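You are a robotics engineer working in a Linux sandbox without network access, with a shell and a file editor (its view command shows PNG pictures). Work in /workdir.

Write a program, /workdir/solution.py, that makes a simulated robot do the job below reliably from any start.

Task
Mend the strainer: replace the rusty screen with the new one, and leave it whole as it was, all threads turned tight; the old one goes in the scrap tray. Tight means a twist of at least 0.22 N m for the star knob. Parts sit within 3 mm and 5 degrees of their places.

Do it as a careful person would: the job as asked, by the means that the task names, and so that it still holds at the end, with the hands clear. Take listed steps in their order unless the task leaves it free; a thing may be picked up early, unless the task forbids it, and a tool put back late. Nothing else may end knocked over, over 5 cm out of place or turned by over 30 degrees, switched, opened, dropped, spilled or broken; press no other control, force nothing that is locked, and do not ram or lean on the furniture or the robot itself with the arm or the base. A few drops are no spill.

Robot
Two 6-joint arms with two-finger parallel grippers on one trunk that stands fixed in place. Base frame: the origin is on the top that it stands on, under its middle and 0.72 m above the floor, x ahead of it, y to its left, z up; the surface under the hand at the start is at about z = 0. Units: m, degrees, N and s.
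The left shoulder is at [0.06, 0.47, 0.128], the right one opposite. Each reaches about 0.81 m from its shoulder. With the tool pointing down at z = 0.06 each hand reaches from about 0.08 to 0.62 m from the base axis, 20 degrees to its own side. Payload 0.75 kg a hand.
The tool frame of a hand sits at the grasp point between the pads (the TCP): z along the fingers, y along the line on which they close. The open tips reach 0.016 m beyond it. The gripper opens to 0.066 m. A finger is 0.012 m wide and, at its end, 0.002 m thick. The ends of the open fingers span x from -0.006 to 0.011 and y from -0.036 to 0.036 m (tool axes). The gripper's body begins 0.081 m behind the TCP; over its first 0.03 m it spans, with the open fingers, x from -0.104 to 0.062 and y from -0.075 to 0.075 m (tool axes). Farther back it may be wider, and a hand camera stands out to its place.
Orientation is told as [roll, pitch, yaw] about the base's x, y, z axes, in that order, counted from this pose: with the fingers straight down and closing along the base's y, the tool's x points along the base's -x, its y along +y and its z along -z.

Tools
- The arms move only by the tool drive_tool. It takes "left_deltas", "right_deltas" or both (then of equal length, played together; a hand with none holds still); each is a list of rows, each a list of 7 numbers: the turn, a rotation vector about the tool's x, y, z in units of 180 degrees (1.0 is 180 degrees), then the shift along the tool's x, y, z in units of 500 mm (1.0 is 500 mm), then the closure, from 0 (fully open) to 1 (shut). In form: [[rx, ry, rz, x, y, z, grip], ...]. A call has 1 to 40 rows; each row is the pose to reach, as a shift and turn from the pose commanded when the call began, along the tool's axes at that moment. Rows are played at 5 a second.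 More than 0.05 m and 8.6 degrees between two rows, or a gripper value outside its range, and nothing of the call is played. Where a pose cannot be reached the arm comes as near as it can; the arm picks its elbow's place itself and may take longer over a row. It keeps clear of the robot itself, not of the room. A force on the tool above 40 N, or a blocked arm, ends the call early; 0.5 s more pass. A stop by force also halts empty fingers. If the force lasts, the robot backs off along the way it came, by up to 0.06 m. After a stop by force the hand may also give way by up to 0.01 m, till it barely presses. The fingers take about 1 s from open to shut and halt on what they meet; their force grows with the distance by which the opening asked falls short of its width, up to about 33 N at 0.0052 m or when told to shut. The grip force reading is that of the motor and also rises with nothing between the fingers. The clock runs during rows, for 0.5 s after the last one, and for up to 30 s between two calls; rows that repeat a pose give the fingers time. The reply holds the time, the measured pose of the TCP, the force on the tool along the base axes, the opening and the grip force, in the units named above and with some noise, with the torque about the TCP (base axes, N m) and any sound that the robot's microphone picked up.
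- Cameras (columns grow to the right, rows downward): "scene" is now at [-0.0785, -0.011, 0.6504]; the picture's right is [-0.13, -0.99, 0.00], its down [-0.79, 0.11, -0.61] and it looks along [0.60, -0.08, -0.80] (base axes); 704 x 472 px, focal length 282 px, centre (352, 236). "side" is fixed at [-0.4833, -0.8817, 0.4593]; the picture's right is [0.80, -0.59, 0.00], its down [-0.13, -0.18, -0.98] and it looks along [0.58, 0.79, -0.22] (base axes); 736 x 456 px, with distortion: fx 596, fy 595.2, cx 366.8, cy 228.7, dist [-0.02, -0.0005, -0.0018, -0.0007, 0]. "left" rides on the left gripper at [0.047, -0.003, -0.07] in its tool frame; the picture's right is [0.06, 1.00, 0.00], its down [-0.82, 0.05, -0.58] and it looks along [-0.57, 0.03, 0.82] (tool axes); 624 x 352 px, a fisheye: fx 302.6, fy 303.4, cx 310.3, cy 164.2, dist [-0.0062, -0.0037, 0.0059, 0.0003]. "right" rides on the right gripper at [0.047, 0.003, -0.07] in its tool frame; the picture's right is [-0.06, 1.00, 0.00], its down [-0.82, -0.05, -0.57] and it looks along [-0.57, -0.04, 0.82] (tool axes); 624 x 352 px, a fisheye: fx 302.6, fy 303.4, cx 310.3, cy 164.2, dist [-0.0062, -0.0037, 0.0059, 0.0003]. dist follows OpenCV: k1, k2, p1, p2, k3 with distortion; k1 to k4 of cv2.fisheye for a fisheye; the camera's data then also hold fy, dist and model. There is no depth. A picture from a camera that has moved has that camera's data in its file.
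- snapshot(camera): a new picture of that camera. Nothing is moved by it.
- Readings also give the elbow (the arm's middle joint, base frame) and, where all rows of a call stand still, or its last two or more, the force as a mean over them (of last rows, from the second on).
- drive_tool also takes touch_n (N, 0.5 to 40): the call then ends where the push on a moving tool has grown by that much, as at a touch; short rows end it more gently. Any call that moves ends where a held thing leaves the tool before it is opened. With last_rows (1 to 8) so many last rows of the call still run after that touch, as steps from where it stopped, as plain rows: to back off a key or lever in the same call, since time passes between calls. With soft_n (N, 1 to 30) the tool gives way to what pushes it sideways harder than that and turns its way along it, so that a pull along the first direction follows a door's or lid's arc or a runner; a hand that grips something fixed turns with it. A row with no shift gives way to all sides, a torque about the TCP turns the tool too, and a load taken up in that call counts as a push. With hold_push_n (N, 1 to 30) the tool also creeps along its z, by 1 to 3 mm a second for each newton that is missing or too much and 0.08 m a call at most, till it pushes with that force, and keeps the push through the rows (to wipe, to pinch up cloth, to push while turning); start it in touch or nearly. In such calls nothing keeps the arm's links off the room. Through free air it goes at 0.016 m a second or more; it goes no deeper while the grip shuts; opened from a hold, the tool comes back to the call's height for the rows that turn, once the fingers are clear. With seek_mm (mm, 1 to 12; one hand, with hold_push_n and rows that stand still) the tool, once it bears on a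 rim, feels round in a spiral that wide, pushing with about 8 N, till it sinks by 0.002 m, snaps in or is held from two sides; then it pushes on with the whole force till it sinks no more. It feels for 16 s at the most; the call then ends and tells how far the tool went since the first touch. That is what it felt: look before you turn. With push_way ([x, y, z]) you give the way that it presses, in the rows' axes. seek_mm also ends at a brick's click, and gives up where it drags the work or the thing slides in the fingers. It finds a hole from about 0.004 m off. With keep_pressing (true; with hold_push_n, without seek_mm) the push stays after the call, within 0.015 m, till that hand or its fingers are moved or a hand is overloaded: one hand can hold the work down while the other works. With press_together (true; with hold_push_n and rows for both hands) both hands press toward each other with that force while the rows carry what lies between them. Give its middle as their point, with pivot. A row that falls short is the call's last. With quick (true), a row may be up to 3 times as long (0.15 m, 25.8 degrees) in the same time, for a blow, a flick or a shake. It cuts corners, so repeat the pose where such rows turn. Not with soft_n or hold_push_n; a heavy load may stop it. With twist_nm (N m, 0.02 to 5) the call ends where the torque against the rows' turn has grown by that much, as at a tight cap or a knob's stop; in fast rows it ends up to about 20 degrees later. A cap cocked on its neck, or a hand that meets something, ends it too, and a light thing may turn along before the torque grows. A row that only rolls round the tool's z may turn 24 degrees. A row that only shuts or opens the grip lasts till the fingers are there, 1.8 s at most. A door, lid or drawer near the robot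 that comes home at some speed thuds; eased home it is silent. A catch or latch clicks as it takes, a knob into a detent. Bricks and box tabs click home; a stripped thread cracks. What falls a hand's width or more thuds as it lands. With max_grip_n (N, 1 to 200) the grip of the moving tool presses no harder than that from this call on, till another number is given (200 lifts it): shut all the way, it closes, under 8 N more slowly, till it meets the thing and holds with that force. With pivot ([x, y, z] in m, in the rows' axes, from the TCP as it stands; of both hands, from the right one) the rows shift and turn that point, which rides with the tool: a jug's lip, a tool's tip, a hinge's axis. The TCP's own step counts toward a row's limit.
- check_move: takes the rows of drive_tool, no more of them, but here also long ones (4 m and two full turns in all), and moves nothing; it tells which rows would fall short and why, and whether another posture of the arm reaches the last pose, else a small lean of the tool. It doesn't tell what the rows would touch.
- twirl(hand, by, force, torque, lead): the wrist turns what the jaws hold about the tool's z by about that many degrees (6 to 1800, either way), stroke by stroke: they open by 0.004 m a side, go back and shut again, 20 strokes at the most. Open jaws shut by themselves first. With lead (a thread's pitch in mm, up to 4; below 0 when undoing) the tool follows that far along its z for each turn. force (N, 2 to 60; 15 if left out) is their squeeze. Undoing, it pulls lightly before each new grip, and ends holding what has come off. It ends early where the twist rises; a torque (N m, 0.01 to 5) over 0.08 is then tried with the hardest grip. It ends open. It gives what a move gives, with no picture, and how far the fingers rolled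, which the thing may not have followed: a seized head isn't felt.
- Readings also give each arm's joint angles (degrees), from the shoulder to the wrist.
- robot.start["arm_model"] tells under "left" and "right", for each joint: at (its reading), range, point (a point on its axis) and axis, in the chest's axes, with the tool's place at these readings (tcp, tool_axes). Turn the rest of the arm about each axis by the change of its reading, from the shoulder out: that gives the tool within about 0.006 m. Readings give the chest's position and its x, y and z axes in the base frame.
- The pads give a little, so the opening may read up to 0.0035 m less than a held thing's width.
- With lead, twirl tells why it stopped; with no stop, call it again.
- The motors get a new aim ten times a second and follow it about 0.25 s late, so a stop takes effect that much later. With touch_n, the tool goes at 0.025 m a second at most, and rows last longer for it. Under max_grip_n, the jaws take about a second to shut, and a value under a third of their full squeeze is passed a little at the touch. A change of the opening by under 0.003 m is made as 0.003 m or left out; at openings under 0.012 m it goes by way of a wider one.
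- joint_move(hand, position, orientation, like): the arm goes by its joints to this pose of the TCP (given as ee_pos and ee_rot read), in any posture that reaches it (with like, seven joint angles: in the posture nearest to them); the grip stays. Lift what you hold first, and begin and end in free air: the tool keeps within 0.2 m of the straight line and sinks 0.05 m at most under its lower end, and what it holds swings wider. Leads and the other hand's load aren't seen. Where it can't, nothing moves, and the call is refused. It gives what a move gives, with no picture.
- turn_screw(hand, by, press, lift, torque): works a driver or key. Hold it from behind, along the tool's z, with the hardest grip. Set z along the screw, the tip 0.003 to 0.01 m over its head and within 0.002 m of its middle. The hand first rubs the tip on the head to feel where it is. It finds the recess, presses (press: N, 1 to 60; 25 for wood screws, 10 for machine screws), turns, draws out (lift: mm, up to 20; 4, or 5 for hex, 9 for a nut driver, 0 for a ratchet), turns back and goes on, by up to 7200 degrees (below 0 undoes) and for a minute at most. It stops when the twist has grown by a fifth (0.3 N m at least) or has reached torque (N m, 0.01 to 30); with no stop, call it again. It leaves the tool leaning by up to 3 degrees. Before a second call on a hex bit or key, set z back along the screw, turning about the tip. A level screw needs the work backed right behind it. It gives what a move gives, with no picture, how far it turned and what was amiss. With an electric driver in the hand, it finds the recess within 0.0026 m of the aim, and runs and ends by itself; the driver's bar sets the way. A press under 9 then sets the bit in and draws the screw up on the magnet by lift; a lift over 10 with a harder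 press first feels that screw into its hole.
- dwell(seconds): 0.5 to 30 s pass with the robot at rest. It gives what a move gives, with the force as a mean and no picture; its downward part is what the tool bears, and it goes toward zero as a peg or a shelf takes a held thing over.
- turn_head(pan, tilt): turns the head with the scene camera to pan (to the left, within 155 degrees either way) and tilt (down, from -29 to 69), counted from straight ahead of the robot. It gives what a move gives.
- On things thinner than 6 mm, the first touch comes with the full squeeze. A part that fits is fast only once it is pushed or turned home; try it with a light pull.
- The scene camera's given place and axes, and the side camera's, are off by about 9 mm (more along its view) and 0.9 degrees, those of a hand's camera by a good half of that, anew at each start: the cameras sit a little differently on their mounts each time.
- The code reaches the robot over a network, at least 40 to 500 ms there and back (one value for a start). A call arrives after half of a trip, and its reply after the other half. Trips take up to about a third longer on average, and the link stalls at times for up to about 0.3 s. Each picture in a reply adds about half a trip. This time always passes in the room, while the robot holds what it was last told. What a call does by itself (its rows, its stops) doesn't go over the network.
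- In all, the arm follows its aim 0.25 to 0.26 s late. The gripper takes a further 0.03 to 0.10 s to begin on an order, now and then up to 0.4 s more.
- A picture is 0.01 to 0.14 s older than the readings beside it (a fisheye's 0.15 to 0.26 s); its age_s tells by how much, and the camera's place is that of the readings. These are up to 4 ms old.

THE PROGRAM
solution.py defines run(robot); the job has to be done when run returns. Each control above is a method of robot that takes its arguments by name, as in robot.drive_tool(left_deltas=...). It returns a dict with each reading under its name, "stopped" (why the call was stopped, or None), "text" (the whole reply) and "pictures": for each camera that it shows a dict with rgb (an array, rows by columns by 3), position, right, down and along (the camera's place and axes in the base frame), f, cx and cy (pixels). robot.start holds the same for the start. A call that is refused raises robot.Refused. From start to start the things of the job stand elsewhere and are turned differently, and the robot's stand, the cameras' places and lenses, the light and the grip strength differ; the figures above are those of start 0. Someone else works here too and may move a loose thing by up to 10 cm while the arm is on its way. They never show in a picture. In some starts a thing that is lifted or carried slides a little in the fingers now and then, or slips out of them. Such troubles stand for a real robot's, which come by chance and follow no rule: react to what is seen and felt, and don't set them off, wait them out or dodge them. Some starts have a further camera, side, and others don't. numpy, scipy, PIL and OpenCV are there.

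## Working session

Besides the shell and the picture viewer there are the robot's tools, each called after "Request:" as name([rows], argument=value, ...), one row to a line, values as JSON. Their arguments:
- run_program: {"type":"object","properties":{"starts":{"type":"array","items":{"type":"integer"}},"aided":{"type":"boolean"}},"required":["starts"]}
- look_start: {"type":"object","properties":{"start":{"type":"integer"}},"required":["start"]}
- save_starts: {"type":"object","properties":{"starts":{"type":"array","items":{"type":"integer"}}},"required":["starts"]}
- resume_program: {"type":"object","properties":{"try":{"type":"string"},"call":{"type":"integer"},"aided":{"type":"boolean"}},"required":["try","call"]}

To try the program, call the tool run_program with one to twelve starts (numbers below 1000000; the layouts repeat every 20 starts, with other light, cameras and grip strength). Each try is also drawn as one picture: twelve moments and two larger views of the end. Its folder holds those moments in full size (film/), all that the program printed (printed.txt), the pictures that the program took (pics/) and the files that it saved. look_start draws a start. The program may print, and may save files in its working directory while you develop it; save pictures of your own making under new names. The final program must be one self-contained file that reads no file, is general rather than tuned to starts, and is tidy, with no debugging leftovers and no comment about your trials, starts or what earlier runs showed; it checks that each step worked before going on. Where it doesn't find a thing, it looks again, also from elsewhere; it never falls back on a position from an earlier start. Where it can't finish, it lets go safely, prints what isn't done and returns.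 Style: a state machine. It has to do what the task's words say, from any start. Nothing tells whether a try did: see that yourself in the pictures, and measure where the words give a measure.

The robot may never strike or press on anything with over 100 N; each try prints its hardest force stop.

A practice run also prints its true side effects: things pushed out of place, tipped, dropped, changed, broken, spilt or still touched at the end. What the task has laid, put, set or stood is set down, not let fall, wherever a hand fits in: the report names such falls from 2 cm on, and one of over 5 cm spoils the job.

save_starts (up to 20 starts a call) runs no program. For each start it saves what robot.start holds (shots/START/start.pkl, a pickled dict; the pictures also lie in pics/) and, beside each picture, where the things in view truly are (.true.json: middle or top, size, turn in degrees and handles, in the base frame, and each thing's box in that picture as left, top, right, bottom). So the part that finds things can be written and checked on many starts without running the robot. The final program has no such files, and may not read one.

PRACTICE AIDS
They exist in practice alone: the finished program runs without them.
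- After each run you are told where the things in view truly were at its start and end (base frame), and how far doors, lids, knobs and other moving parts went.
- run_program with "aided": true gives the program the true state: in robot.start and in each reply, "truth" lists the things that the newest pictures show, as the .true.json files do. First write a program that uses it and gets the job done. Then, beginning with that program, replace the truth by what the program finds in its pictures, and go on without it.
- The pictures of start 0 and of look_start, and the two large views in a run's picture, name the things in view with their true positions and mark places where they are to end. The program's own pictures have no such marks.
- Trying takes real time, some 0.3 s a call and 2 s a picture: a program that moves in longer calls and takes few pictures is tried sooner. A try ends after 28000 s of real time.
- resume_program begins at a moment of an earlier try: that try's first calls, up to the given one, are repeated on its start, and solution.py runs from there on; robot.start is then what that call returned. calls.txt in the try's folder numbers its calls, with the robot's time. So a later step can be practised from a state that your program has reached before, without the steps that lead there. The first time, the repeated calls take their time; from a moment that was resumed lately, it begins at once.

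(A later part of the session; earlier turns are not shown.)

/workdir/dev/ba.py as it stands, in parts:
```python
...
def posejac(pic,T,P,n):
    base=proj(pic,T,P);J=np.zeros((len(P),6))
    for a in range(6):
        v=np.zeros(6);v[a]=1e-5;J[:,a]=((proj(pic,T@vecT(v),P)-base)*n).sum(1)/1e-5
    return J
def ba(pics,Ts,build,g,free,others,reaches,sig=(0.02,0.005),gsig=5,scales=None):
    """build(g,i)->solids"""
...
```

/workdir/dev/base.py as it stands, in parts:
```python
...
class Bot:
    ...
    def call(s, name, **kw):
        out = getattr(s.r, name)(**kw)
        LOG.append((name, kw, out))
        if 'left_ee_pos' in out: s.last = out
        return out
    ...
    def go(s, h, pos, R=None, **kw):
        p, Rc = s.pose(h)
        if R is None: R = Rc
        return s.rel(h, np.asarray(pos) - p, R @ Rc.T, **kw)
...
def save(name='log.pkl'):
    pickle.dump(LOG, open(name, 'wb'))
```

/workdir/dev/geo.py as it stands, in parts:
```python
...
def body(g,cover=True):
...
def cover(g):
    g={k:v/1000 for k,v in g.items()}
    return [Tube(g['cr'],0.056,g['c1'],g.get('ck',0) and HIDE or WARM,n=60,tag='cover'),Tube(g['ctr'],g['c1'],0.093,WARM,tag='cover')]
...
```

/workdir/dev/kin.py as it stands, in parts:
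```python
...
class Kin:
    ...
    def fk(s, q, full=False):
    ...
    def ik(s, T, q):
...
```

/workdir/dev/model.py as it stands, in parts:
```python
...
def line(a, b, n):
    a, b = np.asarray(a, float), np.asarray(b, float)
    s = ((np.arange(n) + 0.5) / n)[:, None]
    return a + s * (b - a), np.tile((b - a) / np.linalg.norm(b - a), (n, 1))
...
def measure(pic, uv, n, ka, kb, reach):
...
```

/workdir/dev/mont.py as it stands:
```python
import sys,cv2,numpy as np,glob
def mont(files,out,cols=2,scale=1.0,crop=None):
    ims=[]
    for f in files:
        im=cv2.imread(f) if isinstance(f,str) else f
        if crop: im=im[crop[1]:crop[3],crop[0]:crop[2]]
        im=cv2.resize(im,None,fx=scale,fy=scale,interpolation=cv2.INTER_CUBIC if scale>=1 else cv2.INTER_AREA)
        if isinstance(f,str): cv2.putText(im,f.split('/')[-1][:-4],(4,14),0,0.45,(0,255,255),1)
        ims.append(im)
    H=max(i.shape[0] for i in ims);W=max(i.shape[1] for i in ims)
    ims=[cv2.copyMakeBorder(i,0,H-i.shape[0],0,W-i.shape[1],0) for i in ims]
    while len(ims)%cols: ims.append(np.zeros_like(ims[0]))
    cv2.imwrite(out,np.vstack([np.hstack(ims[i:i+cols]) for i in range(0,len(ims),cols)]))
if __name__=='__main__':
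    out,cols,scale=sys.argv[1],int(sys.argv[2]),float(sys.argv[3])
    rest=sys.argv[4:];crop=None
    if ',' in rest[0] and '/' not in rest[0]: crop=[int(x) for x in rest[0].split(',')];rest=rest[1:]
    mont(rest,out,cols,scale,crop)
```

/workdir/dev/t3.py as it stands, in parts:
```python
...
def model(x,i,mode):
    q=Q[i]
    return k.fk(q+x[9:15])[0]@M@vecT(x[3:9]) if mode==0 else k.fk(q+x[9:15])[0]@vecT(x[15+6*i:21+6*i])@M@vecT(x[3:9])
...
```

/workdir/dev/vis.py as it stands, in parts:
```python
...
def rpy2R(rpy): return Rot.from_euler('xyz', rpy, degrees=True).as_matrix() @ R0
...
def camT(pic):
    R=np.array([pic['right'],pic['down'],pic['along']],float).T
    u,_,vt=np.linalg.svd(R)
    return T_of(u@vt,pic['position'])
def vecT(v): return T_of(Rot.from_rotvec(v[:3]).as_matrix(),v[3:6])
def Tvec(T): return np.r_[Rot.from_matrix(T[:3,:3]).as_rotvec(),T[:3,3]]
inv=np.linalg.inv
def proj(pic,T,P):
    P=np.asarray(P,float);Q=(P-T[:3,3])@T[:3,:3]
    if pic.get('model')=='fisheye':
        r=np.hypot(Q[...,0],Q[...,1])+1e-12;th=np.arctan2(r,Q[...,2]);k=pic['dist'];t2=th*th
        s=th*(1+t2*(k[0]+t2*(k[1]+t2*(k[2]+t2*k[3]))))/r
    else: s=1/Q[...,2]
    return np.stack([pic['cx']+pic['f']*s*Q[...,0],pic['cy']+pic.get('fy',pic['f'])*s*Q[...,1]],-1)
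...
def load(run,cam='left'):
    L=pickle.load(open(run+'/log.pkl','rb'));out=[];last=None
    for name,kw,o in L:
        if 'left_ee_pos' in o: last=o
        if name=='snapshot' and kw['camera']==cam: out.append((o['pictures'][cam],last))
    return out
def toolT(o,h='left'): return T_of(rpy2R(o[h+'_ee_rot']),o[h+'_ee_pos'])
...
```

View /workdir/view/a.png

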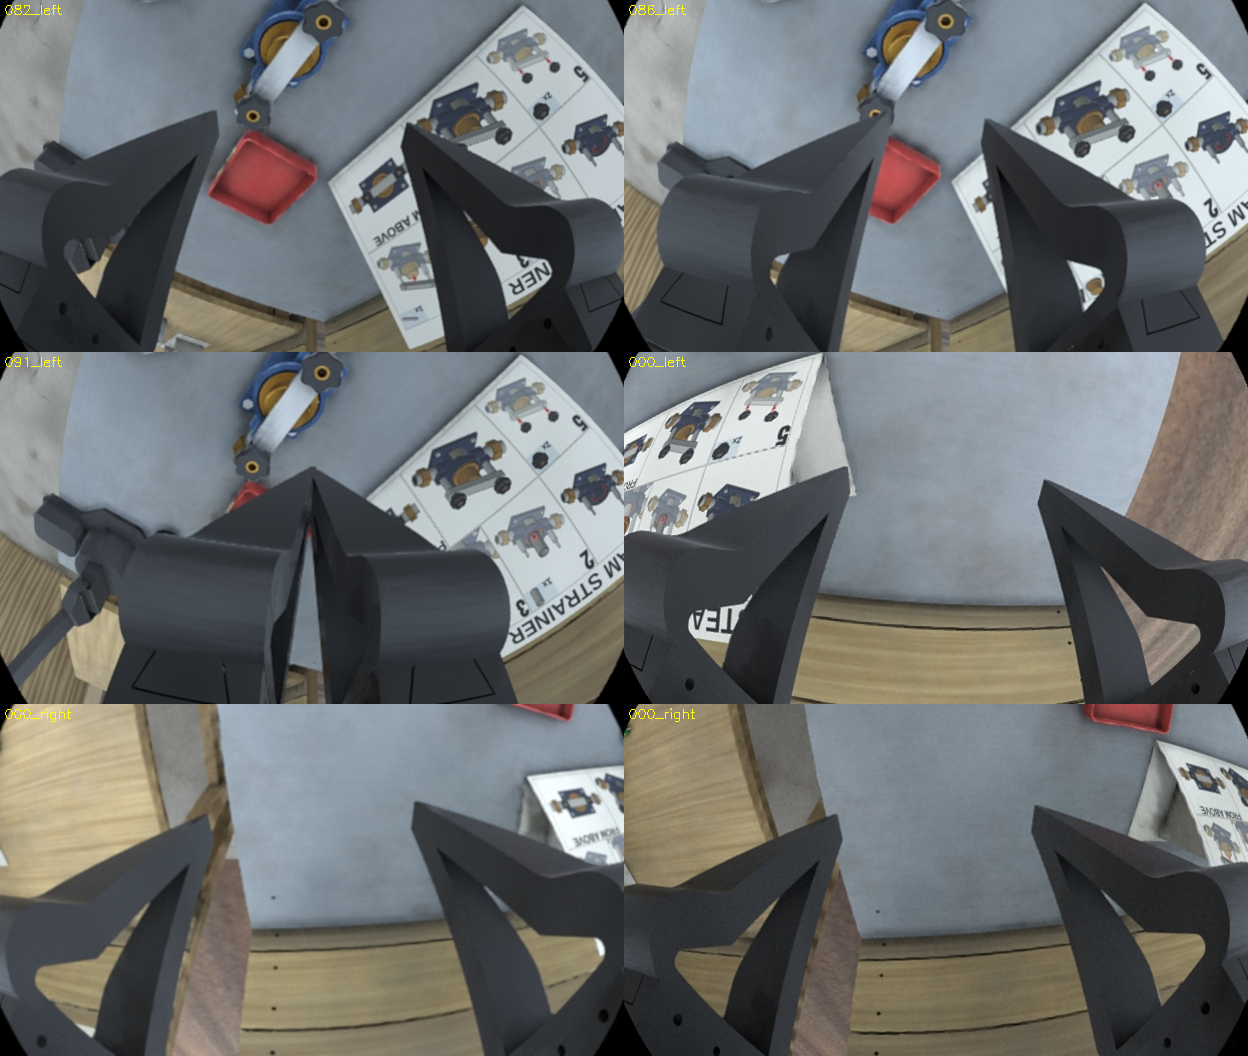

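```bash
cd /workdir
cat > dev/t9.py <<'EOF'
from ba import *
from mont import mont
D=load('../runs/004_start8')
st=pickle.load(open('../shots/8/start.pkl','rb'));M0=inv(toolT(st))@camT(st['pictures']['left'])
M=M0@vecT(np.r_[np.radians([-0.25,-0.01,-0.1]),-0.00006,-0.00107,-0.00822])
print(M0,M)
mont([D[31][0]['rgb'][90:200,150:480,::-1].copy(),D[33][0]['rgb'][90:200,150:480,::-1].copy(),D[34][0]['rgb'][90:200,150:480,::-1].copy()],'../view/a.png',1,4)
EOF
cd dev; python3 t9.py
```

```text
[[ 0.06 -0.82 -0.57  0.05]
 [ 1.    0.05  0.03 -0.  ]
 [ 0.   -0.57  0.82 -0.07]
 [ 0.    0.    0.    1.  ]] [[ 0.06 -0.81 -0.58  0.05]
 [ 1.    0.05  0.03 -0.  ]
 [ 0.   -0.58  0.82 -0.08]
 [ 0.    0.    0.    1.  ]]
```

View /workdir/view/a.png

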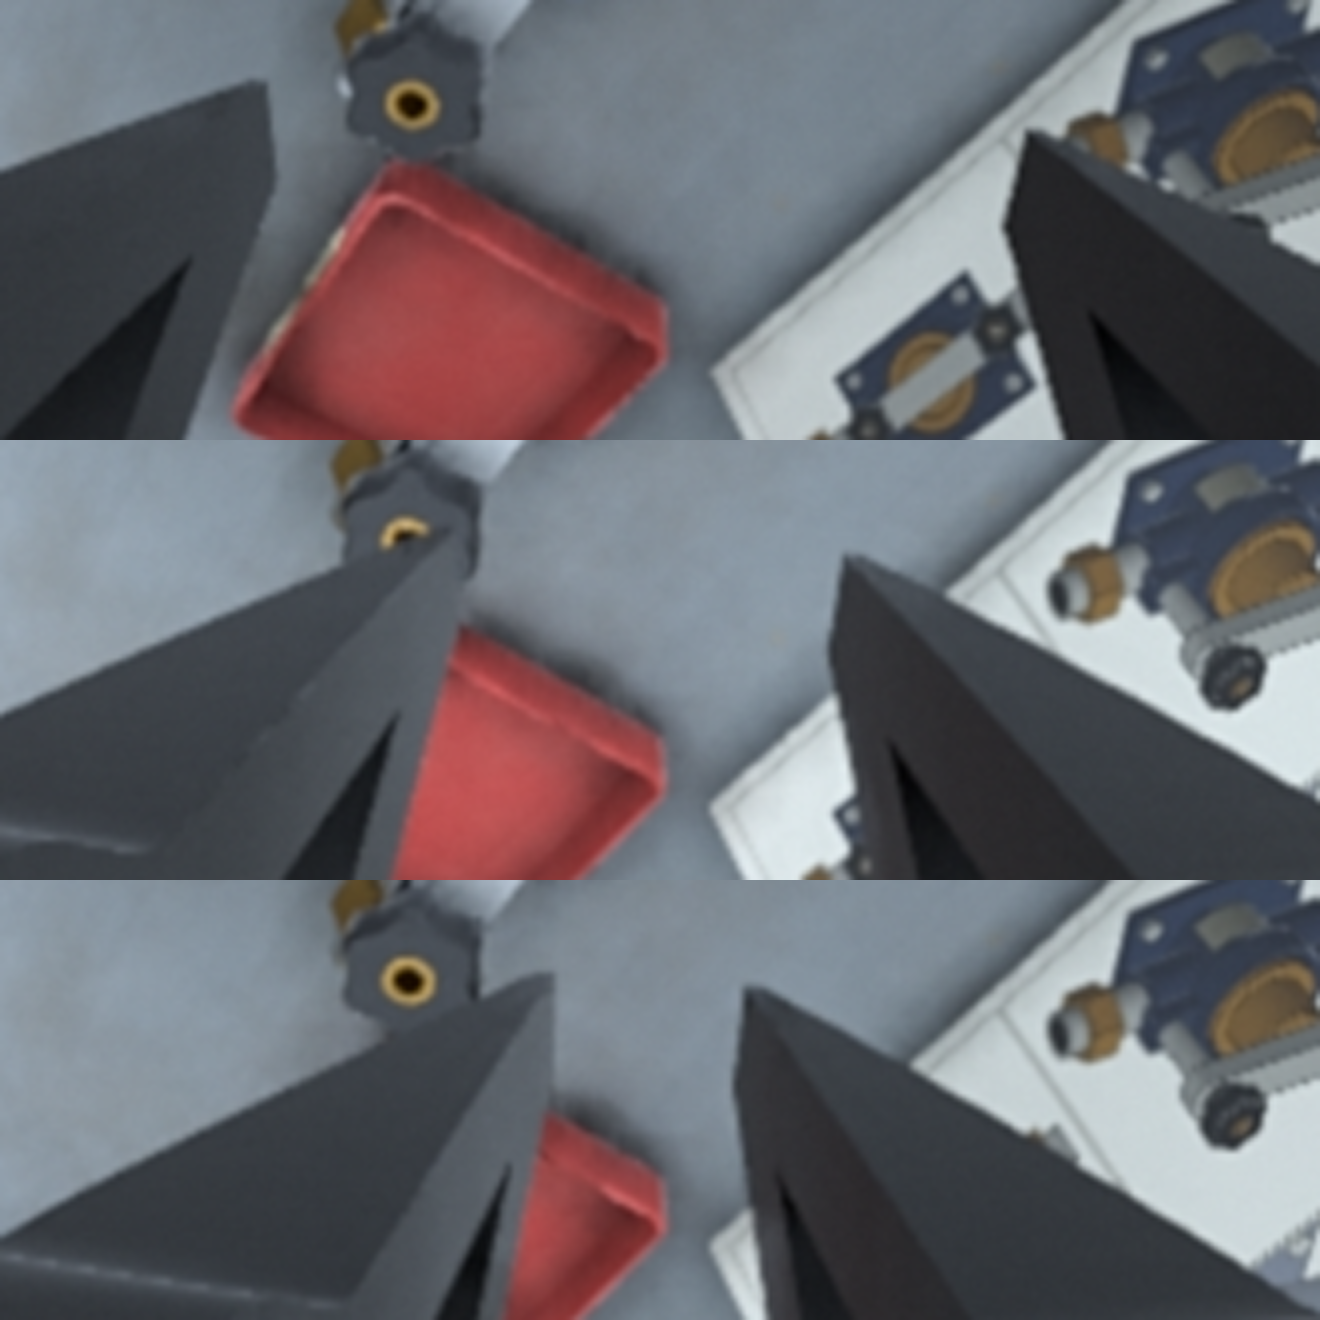

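```bash
cd /workdir; cat > dev/t10.py <<'EOF'
from ba import *
from mont import mont
D=load('../runs/004_start8')
st=pickle.load(open('../shots/8/start.pkl','rb'));M0=inv(toolT(st))@camT(st['pictures']['left'])
M8=M0@vecT(np.r_[np.radians([-0.25,-0.01,-0.1]),-0.00006,-0.00107,-0.00822])
def tri(obs):
    def res(p): return np.concatenate([proj(D[31][0],M8,[p[0],s*(w/2+p[1]),p[2]])-u for s,w,u in obs])
    r=least_squares(res,[0,0,0.01]);print(r.x*1000,r.fun)
tri([(-1,.066,(216.1,110.3)),(1,.066,(407.4,122.1)),(-1,.016,(287.9,112.9)),(1,.016,(336.4,116.4))])
tri([(-1,.066,(218.4,135.9)),(1,.066,(400.9,146.9)),(1,.016,(333.4,140.9))])
# x,y,z per endpoint
F=dict(ax=5.5,ay=0,az=16,bx=-3.5,by=0,cx=-8,cy=0,dx=5.5,dy=1.5,ex=10,ey=12)
def edges(f,w):
    P=[];Dd=[];
    for s in (-1,1):
        q=lambda x,y,z:np.array([x,s*(w*500+y),z])/1000
        A,B,C,Dn,E=q(f['ax'],f['ay'],16),q(f['bx'],f['by'],16),q(f['cx'],f['cy'],-25),q(f['dx'],f['dy'],16),q(f['ex'],f['ey'],-10)
        for a,b,n in ((E,Dn,16),(A,B,8),(B,C,24)):
            p,d=line(a+(b-a)*.1,b-(b-a)*.1,n);P.append(p);Dd.append(d*s)
    return np.vstack(P),np.vstack(Dd)
views=[(D[i][0],D[i][1]['left_width'],0) for i in (6,19,23,28,31,32,33,34)];Ms=[M8];Mn=[M8]
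for s in range(20):
    st=pickle.load(open(f'../shots/{s}/start.pkl','rb'))
    for h in ('left','right'):
        if (s,h)==(8,'left'): continue
        views.append((st['pictures'][h],st[h+'_width'],len(Ms)));Ms.append(inv(toolT(st,h))@camT(st['pictures'][h]));Mn.append(Ms[-1])
def meas(pic,M,f,w,reach):
    P,Dd=edges(f,w);uv=proj(pic,M,P);t=proj(pic,M,P+1e-4*Dd)-uv;t/=np.linalg.norm(t,axis=1,keepdims=True);n=np.c_[-t[:,1],t[:,0]]
    off,good=measure(pic,uv,n,np.full(len(P),DARK),np.zeros(len(P),int),reach);return P,uv,n,off,good
import sys
free=list(F);free.remove('az');nf=len(free);N=len(Ms)
for it,reach in enumerate([20,20,16,12,12,8,8,6,4,4,3,3,2,2]):
    H=np.zeros((nf+6*N,)*2);b=np.zeros(nf+6*N);E=[]
    for pic,w,m in views:
        if it<4 and m: continue
        P,uv,n,off,good=meas(pic,Ms[m],F,w,reach)
        J=np.zeros((len(P),len(b)));J[:,nf+6*m:nf+6*m+6]=posejac(pic,Ms[m],P,n)
        for a,k in enumerate(free): J[:,a]=((proj(pic,Ms[m],edges({**F,k:F[k]+.01},w)[0])-uv)*n).sum(1)/.01
        wt=good/(1+(off/(reach/4))**2)/.25;H+=J.T@(J*wt[:,None]);b+=J.T@(wt*off);E.append(off[good])
    H[:nf,:nf]+=np.eye(nf)/25
    for m in range(N):
        s=slice(nf+6*m,nf+6*m+6)
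        if m: W=np.diag(1/np.repeat([.008,.005],3)**2)
        else:
            A=np.kron(np.eye(2),M8[:3,:3]);W=A.T@np.diag(1/np.array([.0003,.0003,.01,.0001,.0001,.003])**2)@A
        H[s,s]+=W;b[s]+=W@Tvec(inv(Ms[m])@Mn[m])
    x=np.linalg.solve(H,b)
    for a,k in enumerate(free):F[k]+=x[a]
    Ms=[M@vecT(x[nf+6*m:nf+6*m+6]) for m,M in enumerate(Ms)]
    if it==3:
        for pic,w,m in views:
            for r in (25,25,20,15):
                if not m: break
                P,uv,n,off,good=meas(pic,Ms[m],F,w,r);J=posejac(pic,Ms[m],P,n);wt=good/(1+(off/(r/2))**2);W=np.diag(1/np.repeat([.002,.005],3)**2)
                Ms[m]=Ms[m]@vecT(np.linalg.solve(J.T@(J*wt[:,None])+W,J.T@(wt*off)+W@Tvec(inv(Ms[m])@Mn[m])))
    E=np.concatenate(E);print(reach,len(E),np.median(abs(E)))
print({k:round(float(v),2) for k,v in F.items()})
V=np.array([Tvec(inv(a)@b) for a,b in zip(Mn,Ms)])*np.repeat([57.3,1000],3);print(V[0],V[1:].mean(0),V[1:].std(0),abs(V).max(0))
print(np.sqrt(np.diag(inv(H)))[-6:]*np.repeat([57.3,1000],3))
ims=[]
for pic,w,m in [views[i] for i in (4,7,12,21)]:
    im=cv2.resize(pic['rgb'][:,:,::-1],None,fx=2,fy=2);P,uv,n,off,good=meas(pic,Ms[m],F,w,3)
    for u,gd in zip(uv,good): cv2.circle(im,tuple(int(x) for x in u*2+1),1,(0,255,0) if gd else (0,0,255),-1)
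    ims.append(im[180:620,250:1000])
mont(ims,'../view/a.png',2,1)
EOF
cd dev; python3 t10.py
```

```text
[ 8.72  0.25 16.01] [ 0.58  0.51  0.23 -0.46  0.8   0.4   1.24 -0.31]
[-0.54 -0.27 14.59] [ 1.03  0.26  0.84 -0.9   0.23  0.73]
20 720 3.7880250749130893
20 730 0.8523525461830187
16 548 0.7183106810072688
12 693 0.7865319385439208
12 4379 0.8276903783389317
8 4311 0.3646649470987755
8 4307 0.21380602583946984
6 4274 0.1475747467212477
4 4225 0.11811632197108778
4 4222 0.10629913390017057
3 4185 0.09755716674692916
3 4175 0.09742417499911316
2 4122 0.09093784248983394
2 4119 0.08858889533975514
{'ax': 4.87, 'ay': 0.03, 'az': 16.0, 'bx': -1.19, 'by': 0.02, 'cx': -15.51, 'cy': 3.92, 'dx': 8.68, 'dy': 2.08, 'ex': 13.99, 'ey': 13.2}
[ 0.    0.22 -0.3  -0.02 -0.01  0.07] [-0.07 -0.06  0.07  0.3  -1.14 -2.12] [0.25 0.76 0.72 3.06 3.13 7.41] [ 0.62  2.41  2.19  7.57  6.31 23.13]
[0.19 0.17 0.04 0.29 0.3  0.16]
```

View /workdir/view/a.png

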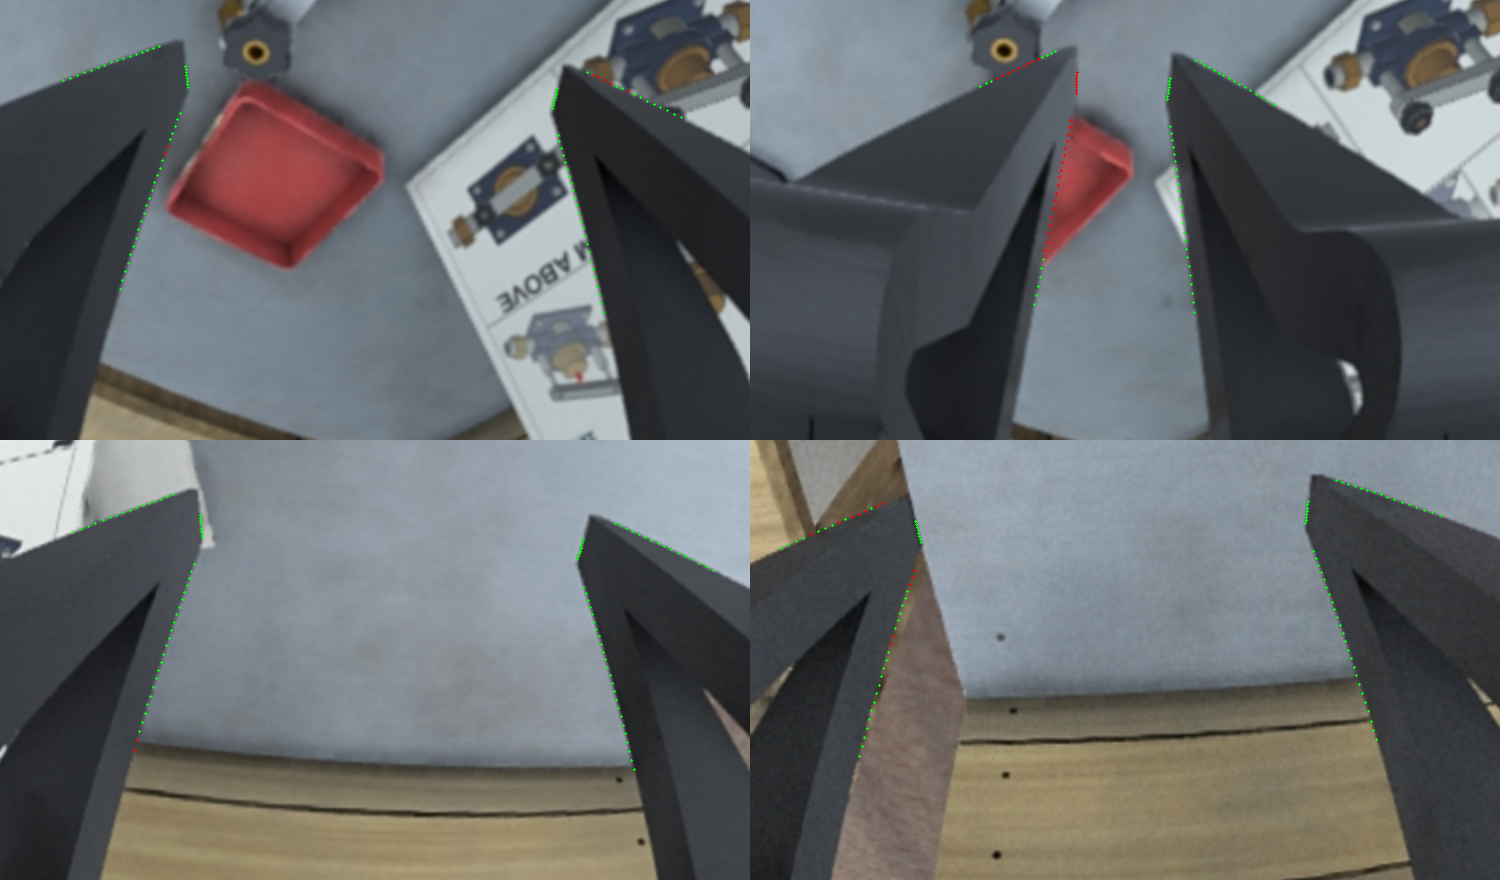

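```bash
cd /workdir
cat > dev/e4.py <<'EOF'
def run(robot):
    b = Bot(robot); np.set_printoptions(precision=2, suppress=True, linewidth=200)
    for h, pos in (('left', [0.2, 0.05, 0.2]), ('left', [0.2, 0.25, 0.15]), ('right', [0.2, -0.1, 0.2])):
        k = Kin(robot.start, h)
        b.go(h, pos, rpy2R([0, 0, -60 if h == 'left' else 60]), hold=2)
        getq = lambda: k.ik(toolT(b.last, h), k.q(b.last, h))
        q0 = getq(); qc = q0.copy()
        def play(qs):
            nonlocal qc
            Ci = inv(k.fk(qc)[0]); rows = []
            for q in qs:
                v = Tvec(Ci @ k.fk(q)[0]); rows.append([*map(float, v[:3] / np.pi), *map(float, v[3:] / 0.5), 0.0])
            qc = qs[-1]; b.call('drive_tool', **{h + '_deltas': rows})
            return np.degrees(qc - getq())
        pat = np.radians([2, -2.5, 2, 2, -2, 2])
        for hold in (1, 3, 8):
            a = play([q0 + pat] * hold); c = play([q0 - pat] * hold)
            print(h, hold, 'w', np.abs(a - c) / 2, 'bias', (a + c) / 2)
        for hold in (1, 2, 3, 5):
            a = play([q0 + pat] * hold + [q0 + pat * 0.75]); c = play([q0 - pat] * hold + [q0 - pat * 0.75])
            print(h, 'back', hold, 'w', (a - c + np.degrees(pat) * 0.5) / 2 * np.sign(pat), 'bias', (a + c) / 2)
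        b.go(h, [0.25, 0.3 if h == 'left' else -0.3, 0.25])
    save()
EOF
(cat dev/base.py; grep -v "^from vis" dev/vis.py; grep -v "^from vis" dev/kin.py; cat dev/e4.py) > solution.py
```

```text
(no output)
```

Request:
run_program(starts=[7,15])

```text
start 7: the program ran to its end; ended at 86 s after 48 calls; force stops 0; side effects: none; picture: runs/005_start7/film.png
truly, at the start (base frame, m): new screen middle [0.081, 0.118, 0.034], turned -120.0 degrees; strainer cover middle [0.2, 0.1, 0.075], turned -90.0 degrees; clamp bar middle [0.2, 0.1, 0.1], turned -90.0 degrees; star knob middle [0.2, 0.156, 0.118], turned -90.0 degrees; star knob middle [0.2, 0.044, 0.118], turned -90.0 degrees; scrap tray top [0.29, -0.125, 0.004], turned -90.0 degrees; burner cap middle [0.16, -0.26, 0.009], turned -102.0 degrees; leaflet middle [0.496, 0.088, 0.133], turned -84.0 degrees
truly, at the end (base frame, m): new screen middle [0.081, 0.118, 0.034], turned -120.0 degrees; strainer cover middle [0.2, 0.1, 0.075], turned -90.0 degrees; clamp bar middle [0.2, 0.1, 0.1], turned -90.0 degrees; star knob middle [0.2, 0.156, 0.118], turned -90.0 degrees; star knob middle [0.2, 0.044, 0.118], turned -90.0 degrees; scrap tray top [0.29, -0.125, 0.004], turned -90.0 degrees; burner cap middle [0.16, -0.26, 0.009], turned -102.0 degrees; scrap tray middle [0.29, -0.125, 0.015], turned -90.0 degrees; leaflet middle [0.496, 0.088, 0.133], turned -84.0 degrees
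left 1 w [0.18 1.29 0.61 0.2  0.46 0.19] bias [-0.3  -1.    0.27  0.19  0.05  0.2 ]
left 3 w [0.18 1.01 0.34 0.14 0.3  0.3 ] bias [-0.4  -1.1   0.36  0.11  0.12  0.21]
left 8 w [0.13 1.21 0.56 0.23 0.39 0.15] bias [-0.43 -1.05  0.02  0.24  0.53  0.06]
left back 1 w [0.61 1.51 0.56 0.58 0.36 0.53] bias [-0.27 -0.92  0.04 -0.01  0.22  0.22]
left back 2 w [0.37 1.41 0.55 0.29 0.4  0.29] bias [-0.38 -0.97  0.07  0.11  0.33  0.22]
left back 3 w [0.19 1.25 0.36 0.58 0.16 0.3 ] bias [-0.45 -1.03  0.17  0.13  0.12  0.05]
left back 5 w [0.24 1.26 0.35 0.39 0.06 0.3 ] bias [-0.42 -1.01  0.4   0.05 -0.05  0.24]
left 1 w [0.33 0.99 0.69 0.25 0.44 0.38] bias [-0.19 -0.8  -0.24 -0.1  -0.07 -0.22]
left 3 w [0.08 0.77 0.46 0.09 0.23 0.03] bias [-0.29 -0.58 -0.46 -0.24  0.04 -0.42]
left 8 w [0.14 0.78 0.4  0.15 0.21 0.  ] bias [-0.24 -0.62 -0.58  0.02  0.27 -0.44]
left back 1 w [0.59 1.19 0.84 0.57 0.47 0.61] bias [-0.26 -0.56 -0.35 -0.01 -0.1  -0.37]
left back 2 w [0.36 0.94 0.67 0.36 0.41 0.34] bias [-0.26 -0.56 -0.48  0.01 -0.01 -0.37]
left back 3 w [0.41 0.83 0.55 0.29 0.15 0.21] bias [-0.26 -0.69 -0.37 -0.03  0.06 -0.35]
left back 5 w [0.28 0.84 0.47 0.36 0.3  0.2 ] bias [-0.5  -0.73 -0.31  0.01 -0.01 -0.46]
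right 1 w [0.09 1.11 0.63 0.35 0.36 0.03] bias [-0.06 -0.91  0.25  0.14  0.21  0.57]
right 3 w [0.18 1.05 0.64 0.22 0.35 0.41] bias [-0.03 -1.09  0.47 -0.03  0.14  0.47]
right 8 w [0.08 1.03 0.58 0.1  0.35 0.07] bias [-0.27 -0.72 -0.2   0.16  0.37  0.32]
right back 1 w [0.63 1.35 0.64 0.48 0.39 0.76] bias [-0.28 -0.85 -0.02  0.16  0.43  0.4 ]
right back 2 w [0.17 1.1  0.45 0.5  0.25 0.18] bias [-0.27 -0.89  0.22  0.18  0.24  0.42]
right back 3 w [0.34 0.9  0.36 0.28 0.18 0.37] bias [-0.12 -1.    0.44  0.14  0.2   0.57]
right back 5 w [0.41 1.23 0.61 0.27 0.15 0.39] bias [-0.07 -0.9   0.42  0.05  0.18  0.58]

start 15: the program ran to its end; ended at 74 s after 48 calls; force stops 0; side effects: none; picture: runs/005_start15/film.png
truly, at the start (base frame, m): new screen middle [0.189, 0.239, 0.034], turned 109.0 degrees; strainer cover middle [0.2, 0.05, 0.075], turned -90.0 degrees; clamp bar middle [0.2, 0.05, 0.1], turned -90.0 degrees; star knob middle [0.2, 0.106, 0.118], turned -90.0 degrees; star knob middle [0.2, -0.006, 0.118], turned -90.0 degrees; scrap tray top [0.29, -0.175, 0.004], turned -90.0 degrees; leaflet middle [0.518, -0.025, 0.133], turned -78.0 degrees; burner cap middle [0.16, -0.31, 0.009], turned -102.0 degrees; scrap tray middle [0.29, -0.175, 0.015], turned -90.0 degrees
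truly, at the end (base frame, m): new screen middle [0.189, 0.239, 0.034], turned 109.0 degrees; strainer cover middle [0.2, 0.05, 0.075], turned -90.0 degrees; clamp bar middle [0.2, 0.05, 0.1], turned -90.0 degrees; star knob middle [0.2, 0.106, 0.118], turned -90.0 degrees; star knob middle [0.2, -0.006, 0.118], turned -90.0 degrees; scrap tray top [0.29, -0.175, 0.004], turned -90.0 degrees; burner cap middle [0.16, -0.31, 0.009], turned -102.0 degrees; scrap tray middle [0.29, -0.175, 0.015], turned -90.0 degrees; leaflet middle [0.518, -0.025, 0.133], turned -78.0 degrees
left 1 w [0.09 1.01 0.34 0.4  0.35 0.03] bias [-0.05 -1.12  0.37  0.03  0.45  0.59]
left 3 w [0.21 1.04 0.3  0.27 0.18 0.33] bias [-0.2  -0.94  0.14  0.14  0.33  0.3 ]
left 8 w [0.2  1.09 0.45 0.1  0.31 0.18] bias [-0.24 -0.6  -0.57  0.09  0.66  0.51]
left back 1 w [0.47 1.28 0.52 0.66 0.46 0.51] bias [-0.2  -0.68 -0.62  0.08  0.82  0.48]
left back 2 w [0.27 1.34 0.69 0.47 0.48 0.25] bias [ 0.02 -0.59 -0.47  0.1   0.63  0.56]
left back 3 w [0.28 1.01 0.29 0.46 0.25 0.36] bias [ 0.03 -0.5  -0.47  0.06  0.61  0.57]
left back 5 w [0.44 1.09 0.52 0.15 0.39 0.57] bias [ 0.04 -0.54 -0.49  0.05  0.62  0.63]
left 1 w [0.24 0.92 0.54 0.31 0.35 0.12] bias [-0.19 -0.44 -0.4  -0.15 -0.06 -0.25]
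left 3 w [0.01 0.87 0.57 0.25 0.34 0.14] bias [-0.08 -0.37 -0.44 -0.19 -0.08 -0.18]
left 8 w [0.08 0.68 0.41 0.09 0.24 0.03] bias [ 0.03 -0.3  -0.46 -0.14 -0.08 -0.07]
left back 1 w [0.55 1.08 0.65 0.63 0.48 0.41] bias [-0.07 -0.64 -0.38 -0.06  0.11 -0.22]
left back 2 w [0.21 1.   0.7  0.47 0.47 0.26] bias [-0.19 -0.75 -0.26 -0.    0.15 -0.5 ]
left back 3 w [0.43 0.68 0.5  0.5  0.3  0.42] bias [ 0.   -0.66 -0.38 -0.15  0.18 -0.11]
left back 5 w [0.36 0.74 0.35 0.35 0.19 0.3 ] bias [-0.11 -0.88 -0.23 -0.31  0.25 -0.08]
right 1 w [0.25 1.34 0.7  0.22 0.43 0.19] bias [-0.3  -1.    0.57  0.1  -0.07 -0.01]
right 3 w [0.24 0.96 0.2  0.07 0.03 0.18] bias [-0.57 -1.26  1.01  0.12 -0.21 -0.16]
right 8 w [0.12 1.17 0.49 0.22 0.12 0.06] bias [-0.56 -1.46  1.2   0.05 -0.29 -0.15]
right back 1 w [0.63 1.57 0.71 0.52 0.6  0.75] bias [-0.43 -1.18  0.71  0.14 -0.02  0.05]
right back 2 w [0.33 1.28 0.69 0.42 0.55 0.41] bias [-0.33 -1.29  0.93  0.1  -0.11 -0.09]
right back 3 w [0.36 1.11 0.42 0.34 0.34 0.45] bias [-0.6  -1.2   0.76  0.19 -0.15 -0.06]
right back 5 w [0.32 1.2  0.52 0.42 0.16 0.34] bias [-0.45 -1.06  0.84  0.16 -0.26 -0.05]
```

```bash
cd /workdir; for d in $(ls -d runs/* | tail -2); do cat $d/printed.txt; echo; done
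```

```text
left 1 w [0.09 1.01 0.34 0.4  0.35 0.03] bias [-0.05 -1.12  0.37  0.03  0.45  0.59]
left 3 w [0.21 1.04 0.3  0.27 0.18 0.33] bias [-0.2  -0.94  0.14  0.14  0.33  0.3 ]
left 8 w [0.2  1.09 0.45 0.1  0.31 0.18] bias [-0.24 -0.6  -0.57  0.09  0.66  0.51]
left back 1 w [0.47 1.28 0.52 0.66 0.46 0.51] bias [-0.2  -0.68 -0.62  0.08  0.82  0.48]
left back 2 w [0.27 1.34 0.69 0.47 0.48 0.25] bias [ 0.02 -0.59 -0.47  0.1   0.63  0.56]
left back 3 w [0.28 1.01 0.29 0.46 0.25 0.36] bias [ 0.03 -0.5  -0.47  0.06  0.61  0.57]
left back 5 w [0.44 1.09 0.52 0.15 0.39 0.57] bias [ 0.04 -0.54 -0.49  0.05  0.62  0.63]
left 1 w [0.24 0.92 0.54 0.31 0.35 0.12] bias [-0.19 -0.44 -0.4  -0.15 -0.06 -0.25]
left 3 w [0.01 0.87 0.57 0.25 0.34 0.14] bias [-0.08 -0.37 -0.44 -0.19 -0.08 -0.18]
left 8 w [0.08 0.68 0.41 0.09 0.24 0.03] bias [ 0.03 -0.3  -0.46 -0.14 -0.08 -0.07]
left back 1 w [0.55 1.08 0.65 0.63 0.48 0.41] bias [-0.07 -0.64 -0.38 -0.06  0.11 -0.22]
left back 2 w [0.21 1.   0.7  0.47 0.47 0.26] bias [-0.19 -0.75 -0.26 -0.    0.15 -0.5 ]
left back 3 w [0.43 0.68 0.5  0.5  0.3  0.42] bias [ 0.   -0.66 -0.38 -0.15  0.18 -0.11]
left back 5 w [0.36 0.74 0.35 0.35 0.19 0.3 ] bias [-0.11 -0.88 -0.23 -0.31  0.25 -0.08]
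right 1 w [0.25 1.34 0.7  0.22 0.43 0.19] bias [-0.3  -1.    0.57  0.1  -0.07 -0.01]
right 3 w [0.24 0.96 0.2  0.07 0.03 0.18] bias [-0.57 -1.26  1.01  0.12 -0.21 -0.16]
right 8 w [0.12 1.17 0.49 0.22 0.12 0.06] bias [-0.56 -1.46  1.2   0.05 -0.29 -0.15]
right back 1 w [0.63 1.57 0.71 0.52 0.6  0.75] bias [-0.43 -1.18  0.71  0.14 -0.02  0.05]
right back 2 w [0.33 1.28 0.69 0.42 0.55 0.41] bias [-0.33 -1.29  0.93  0.1  -0.11 -0.09]
right back 3 w [0.36 1.11 0.42 0.34 0.34 0.45] bias [-0.6  -1.2   0.76  0.19 -0.15 -0.06]
right back 5 w [0.32 1.2  0.52 0.42 0.16 0.34] bias [-0.45 -1.06  0.84  0.16 -0.26 -0.05]

left 1 w [0.18 1.29 0.61 0.2  0.46 0.19] bias [-0.3  -1.    0.27  0.19  0.05  0.2 ]
left 3 w [0.18 1.01 0.34 0.14 0.3  0.3 ] bias [-0.4  -1.1   0.36  0.11  0.12  0.21]
left 8 w [0.13 1.21 0.56 0.23 0.39 0.15] bias [-0.43 -1.05  0.02  0.24  0.53  0.06]
left back 1 w [0.61 1.51 0.56 0.58 0.36 0.53] bias [-0.27 -0.92  0.04 -0.01  0.22  0.22]
left back 2 w [0.37 1.41 0.55 0.29 0.4  0.29] bias [-0.38 -0.97  0.07  0.11  0.33  0.22]
left back 3 w [0.19 1.25 0.36 0.58 0.16 0.3 ] bias [-0.45 -1.03  0.17  0.13  0.12  0.05]
left back 5 w [0.24 1.26 0.35 0.39 0.06 0.3 ] bias [-0.42 -1.01  0.4   0.05 -0.05  0.24]
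left 1 w [0.33 0.99 0.69 0.25 0.44 0.38] bias [-0.19 -0.8  -0.24 -0.1  -0.07 -0.22]
left 3 w [0.08 0.77 0.46 0.09 0.23 0.03] bias [-0.29 -0.58 -0.46 -0.24  0.04 -0.42]
left 8 w [0.14 0.78 0.4  0.15 0.21 0.  ] bias [-0.24 -0.62 -0.58  0.02  0.27 -0.44]
left back 1 w [0.59 1.19 0.84 0.57 0.47 0.61] bias [-0.26 -0.56 -0.35 -0.01 -0.1  -0.37]
left back 2 w [0.36 0.94 0.67 0.36 0.41 0.34] bias [-0.26 -0.56 -0.48  0.01 -0.01 -0.37]
left back 3 w [0.41 0.83 0.55 0.29 0.15 0.21] bias [-0.26 -0.69 -0.37 -0.03  0.06 -0.35]
left back 5 w [0.28 0.84 0.47 0.36 0.3  0.2 ] bias [-0.5  -0.73 -0.31  0.01 -0.01 -0.46]
right 1 w [0.09 1.11 0.63 0.35 0.36 0.03] bias [-0.06 -0.91  0.25  0.14  0.21  0.57]
right 3 w [0.18 1.05 0.64 0.22 0.35 0.41] bias [-0.03 -1.09  0.47 -0.03  0.14  0.47]
right 8 w [0.08 1.03 0.58 0.1  0.35 0.07] bias [-0.27 -0.72 -0.2   0.16  0.37  0.32]
right back 1 w [0.63 1.35 0.64 0.48 0.39 0.76] bias [-0.28 -0.85 -0.02  0.16  0.43  0.4 ]
right back 2 w [0.17 1.1  0.45 0.5  0.25 0.18] bias [-0.27 -0.89  0.22  0.18  0.24  0.42]
right back 3 w [0.34 0.9  0.36 0.28 0.18 0.37] bias [-0.12 -1.    0.44  0.14  0.2   0.57]
right back 5 w [0.41 1.23 0.61 0.27 0.15 0.39] bias [-0.07 -0.9   0.42  0.05  0.18  0.58]
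```

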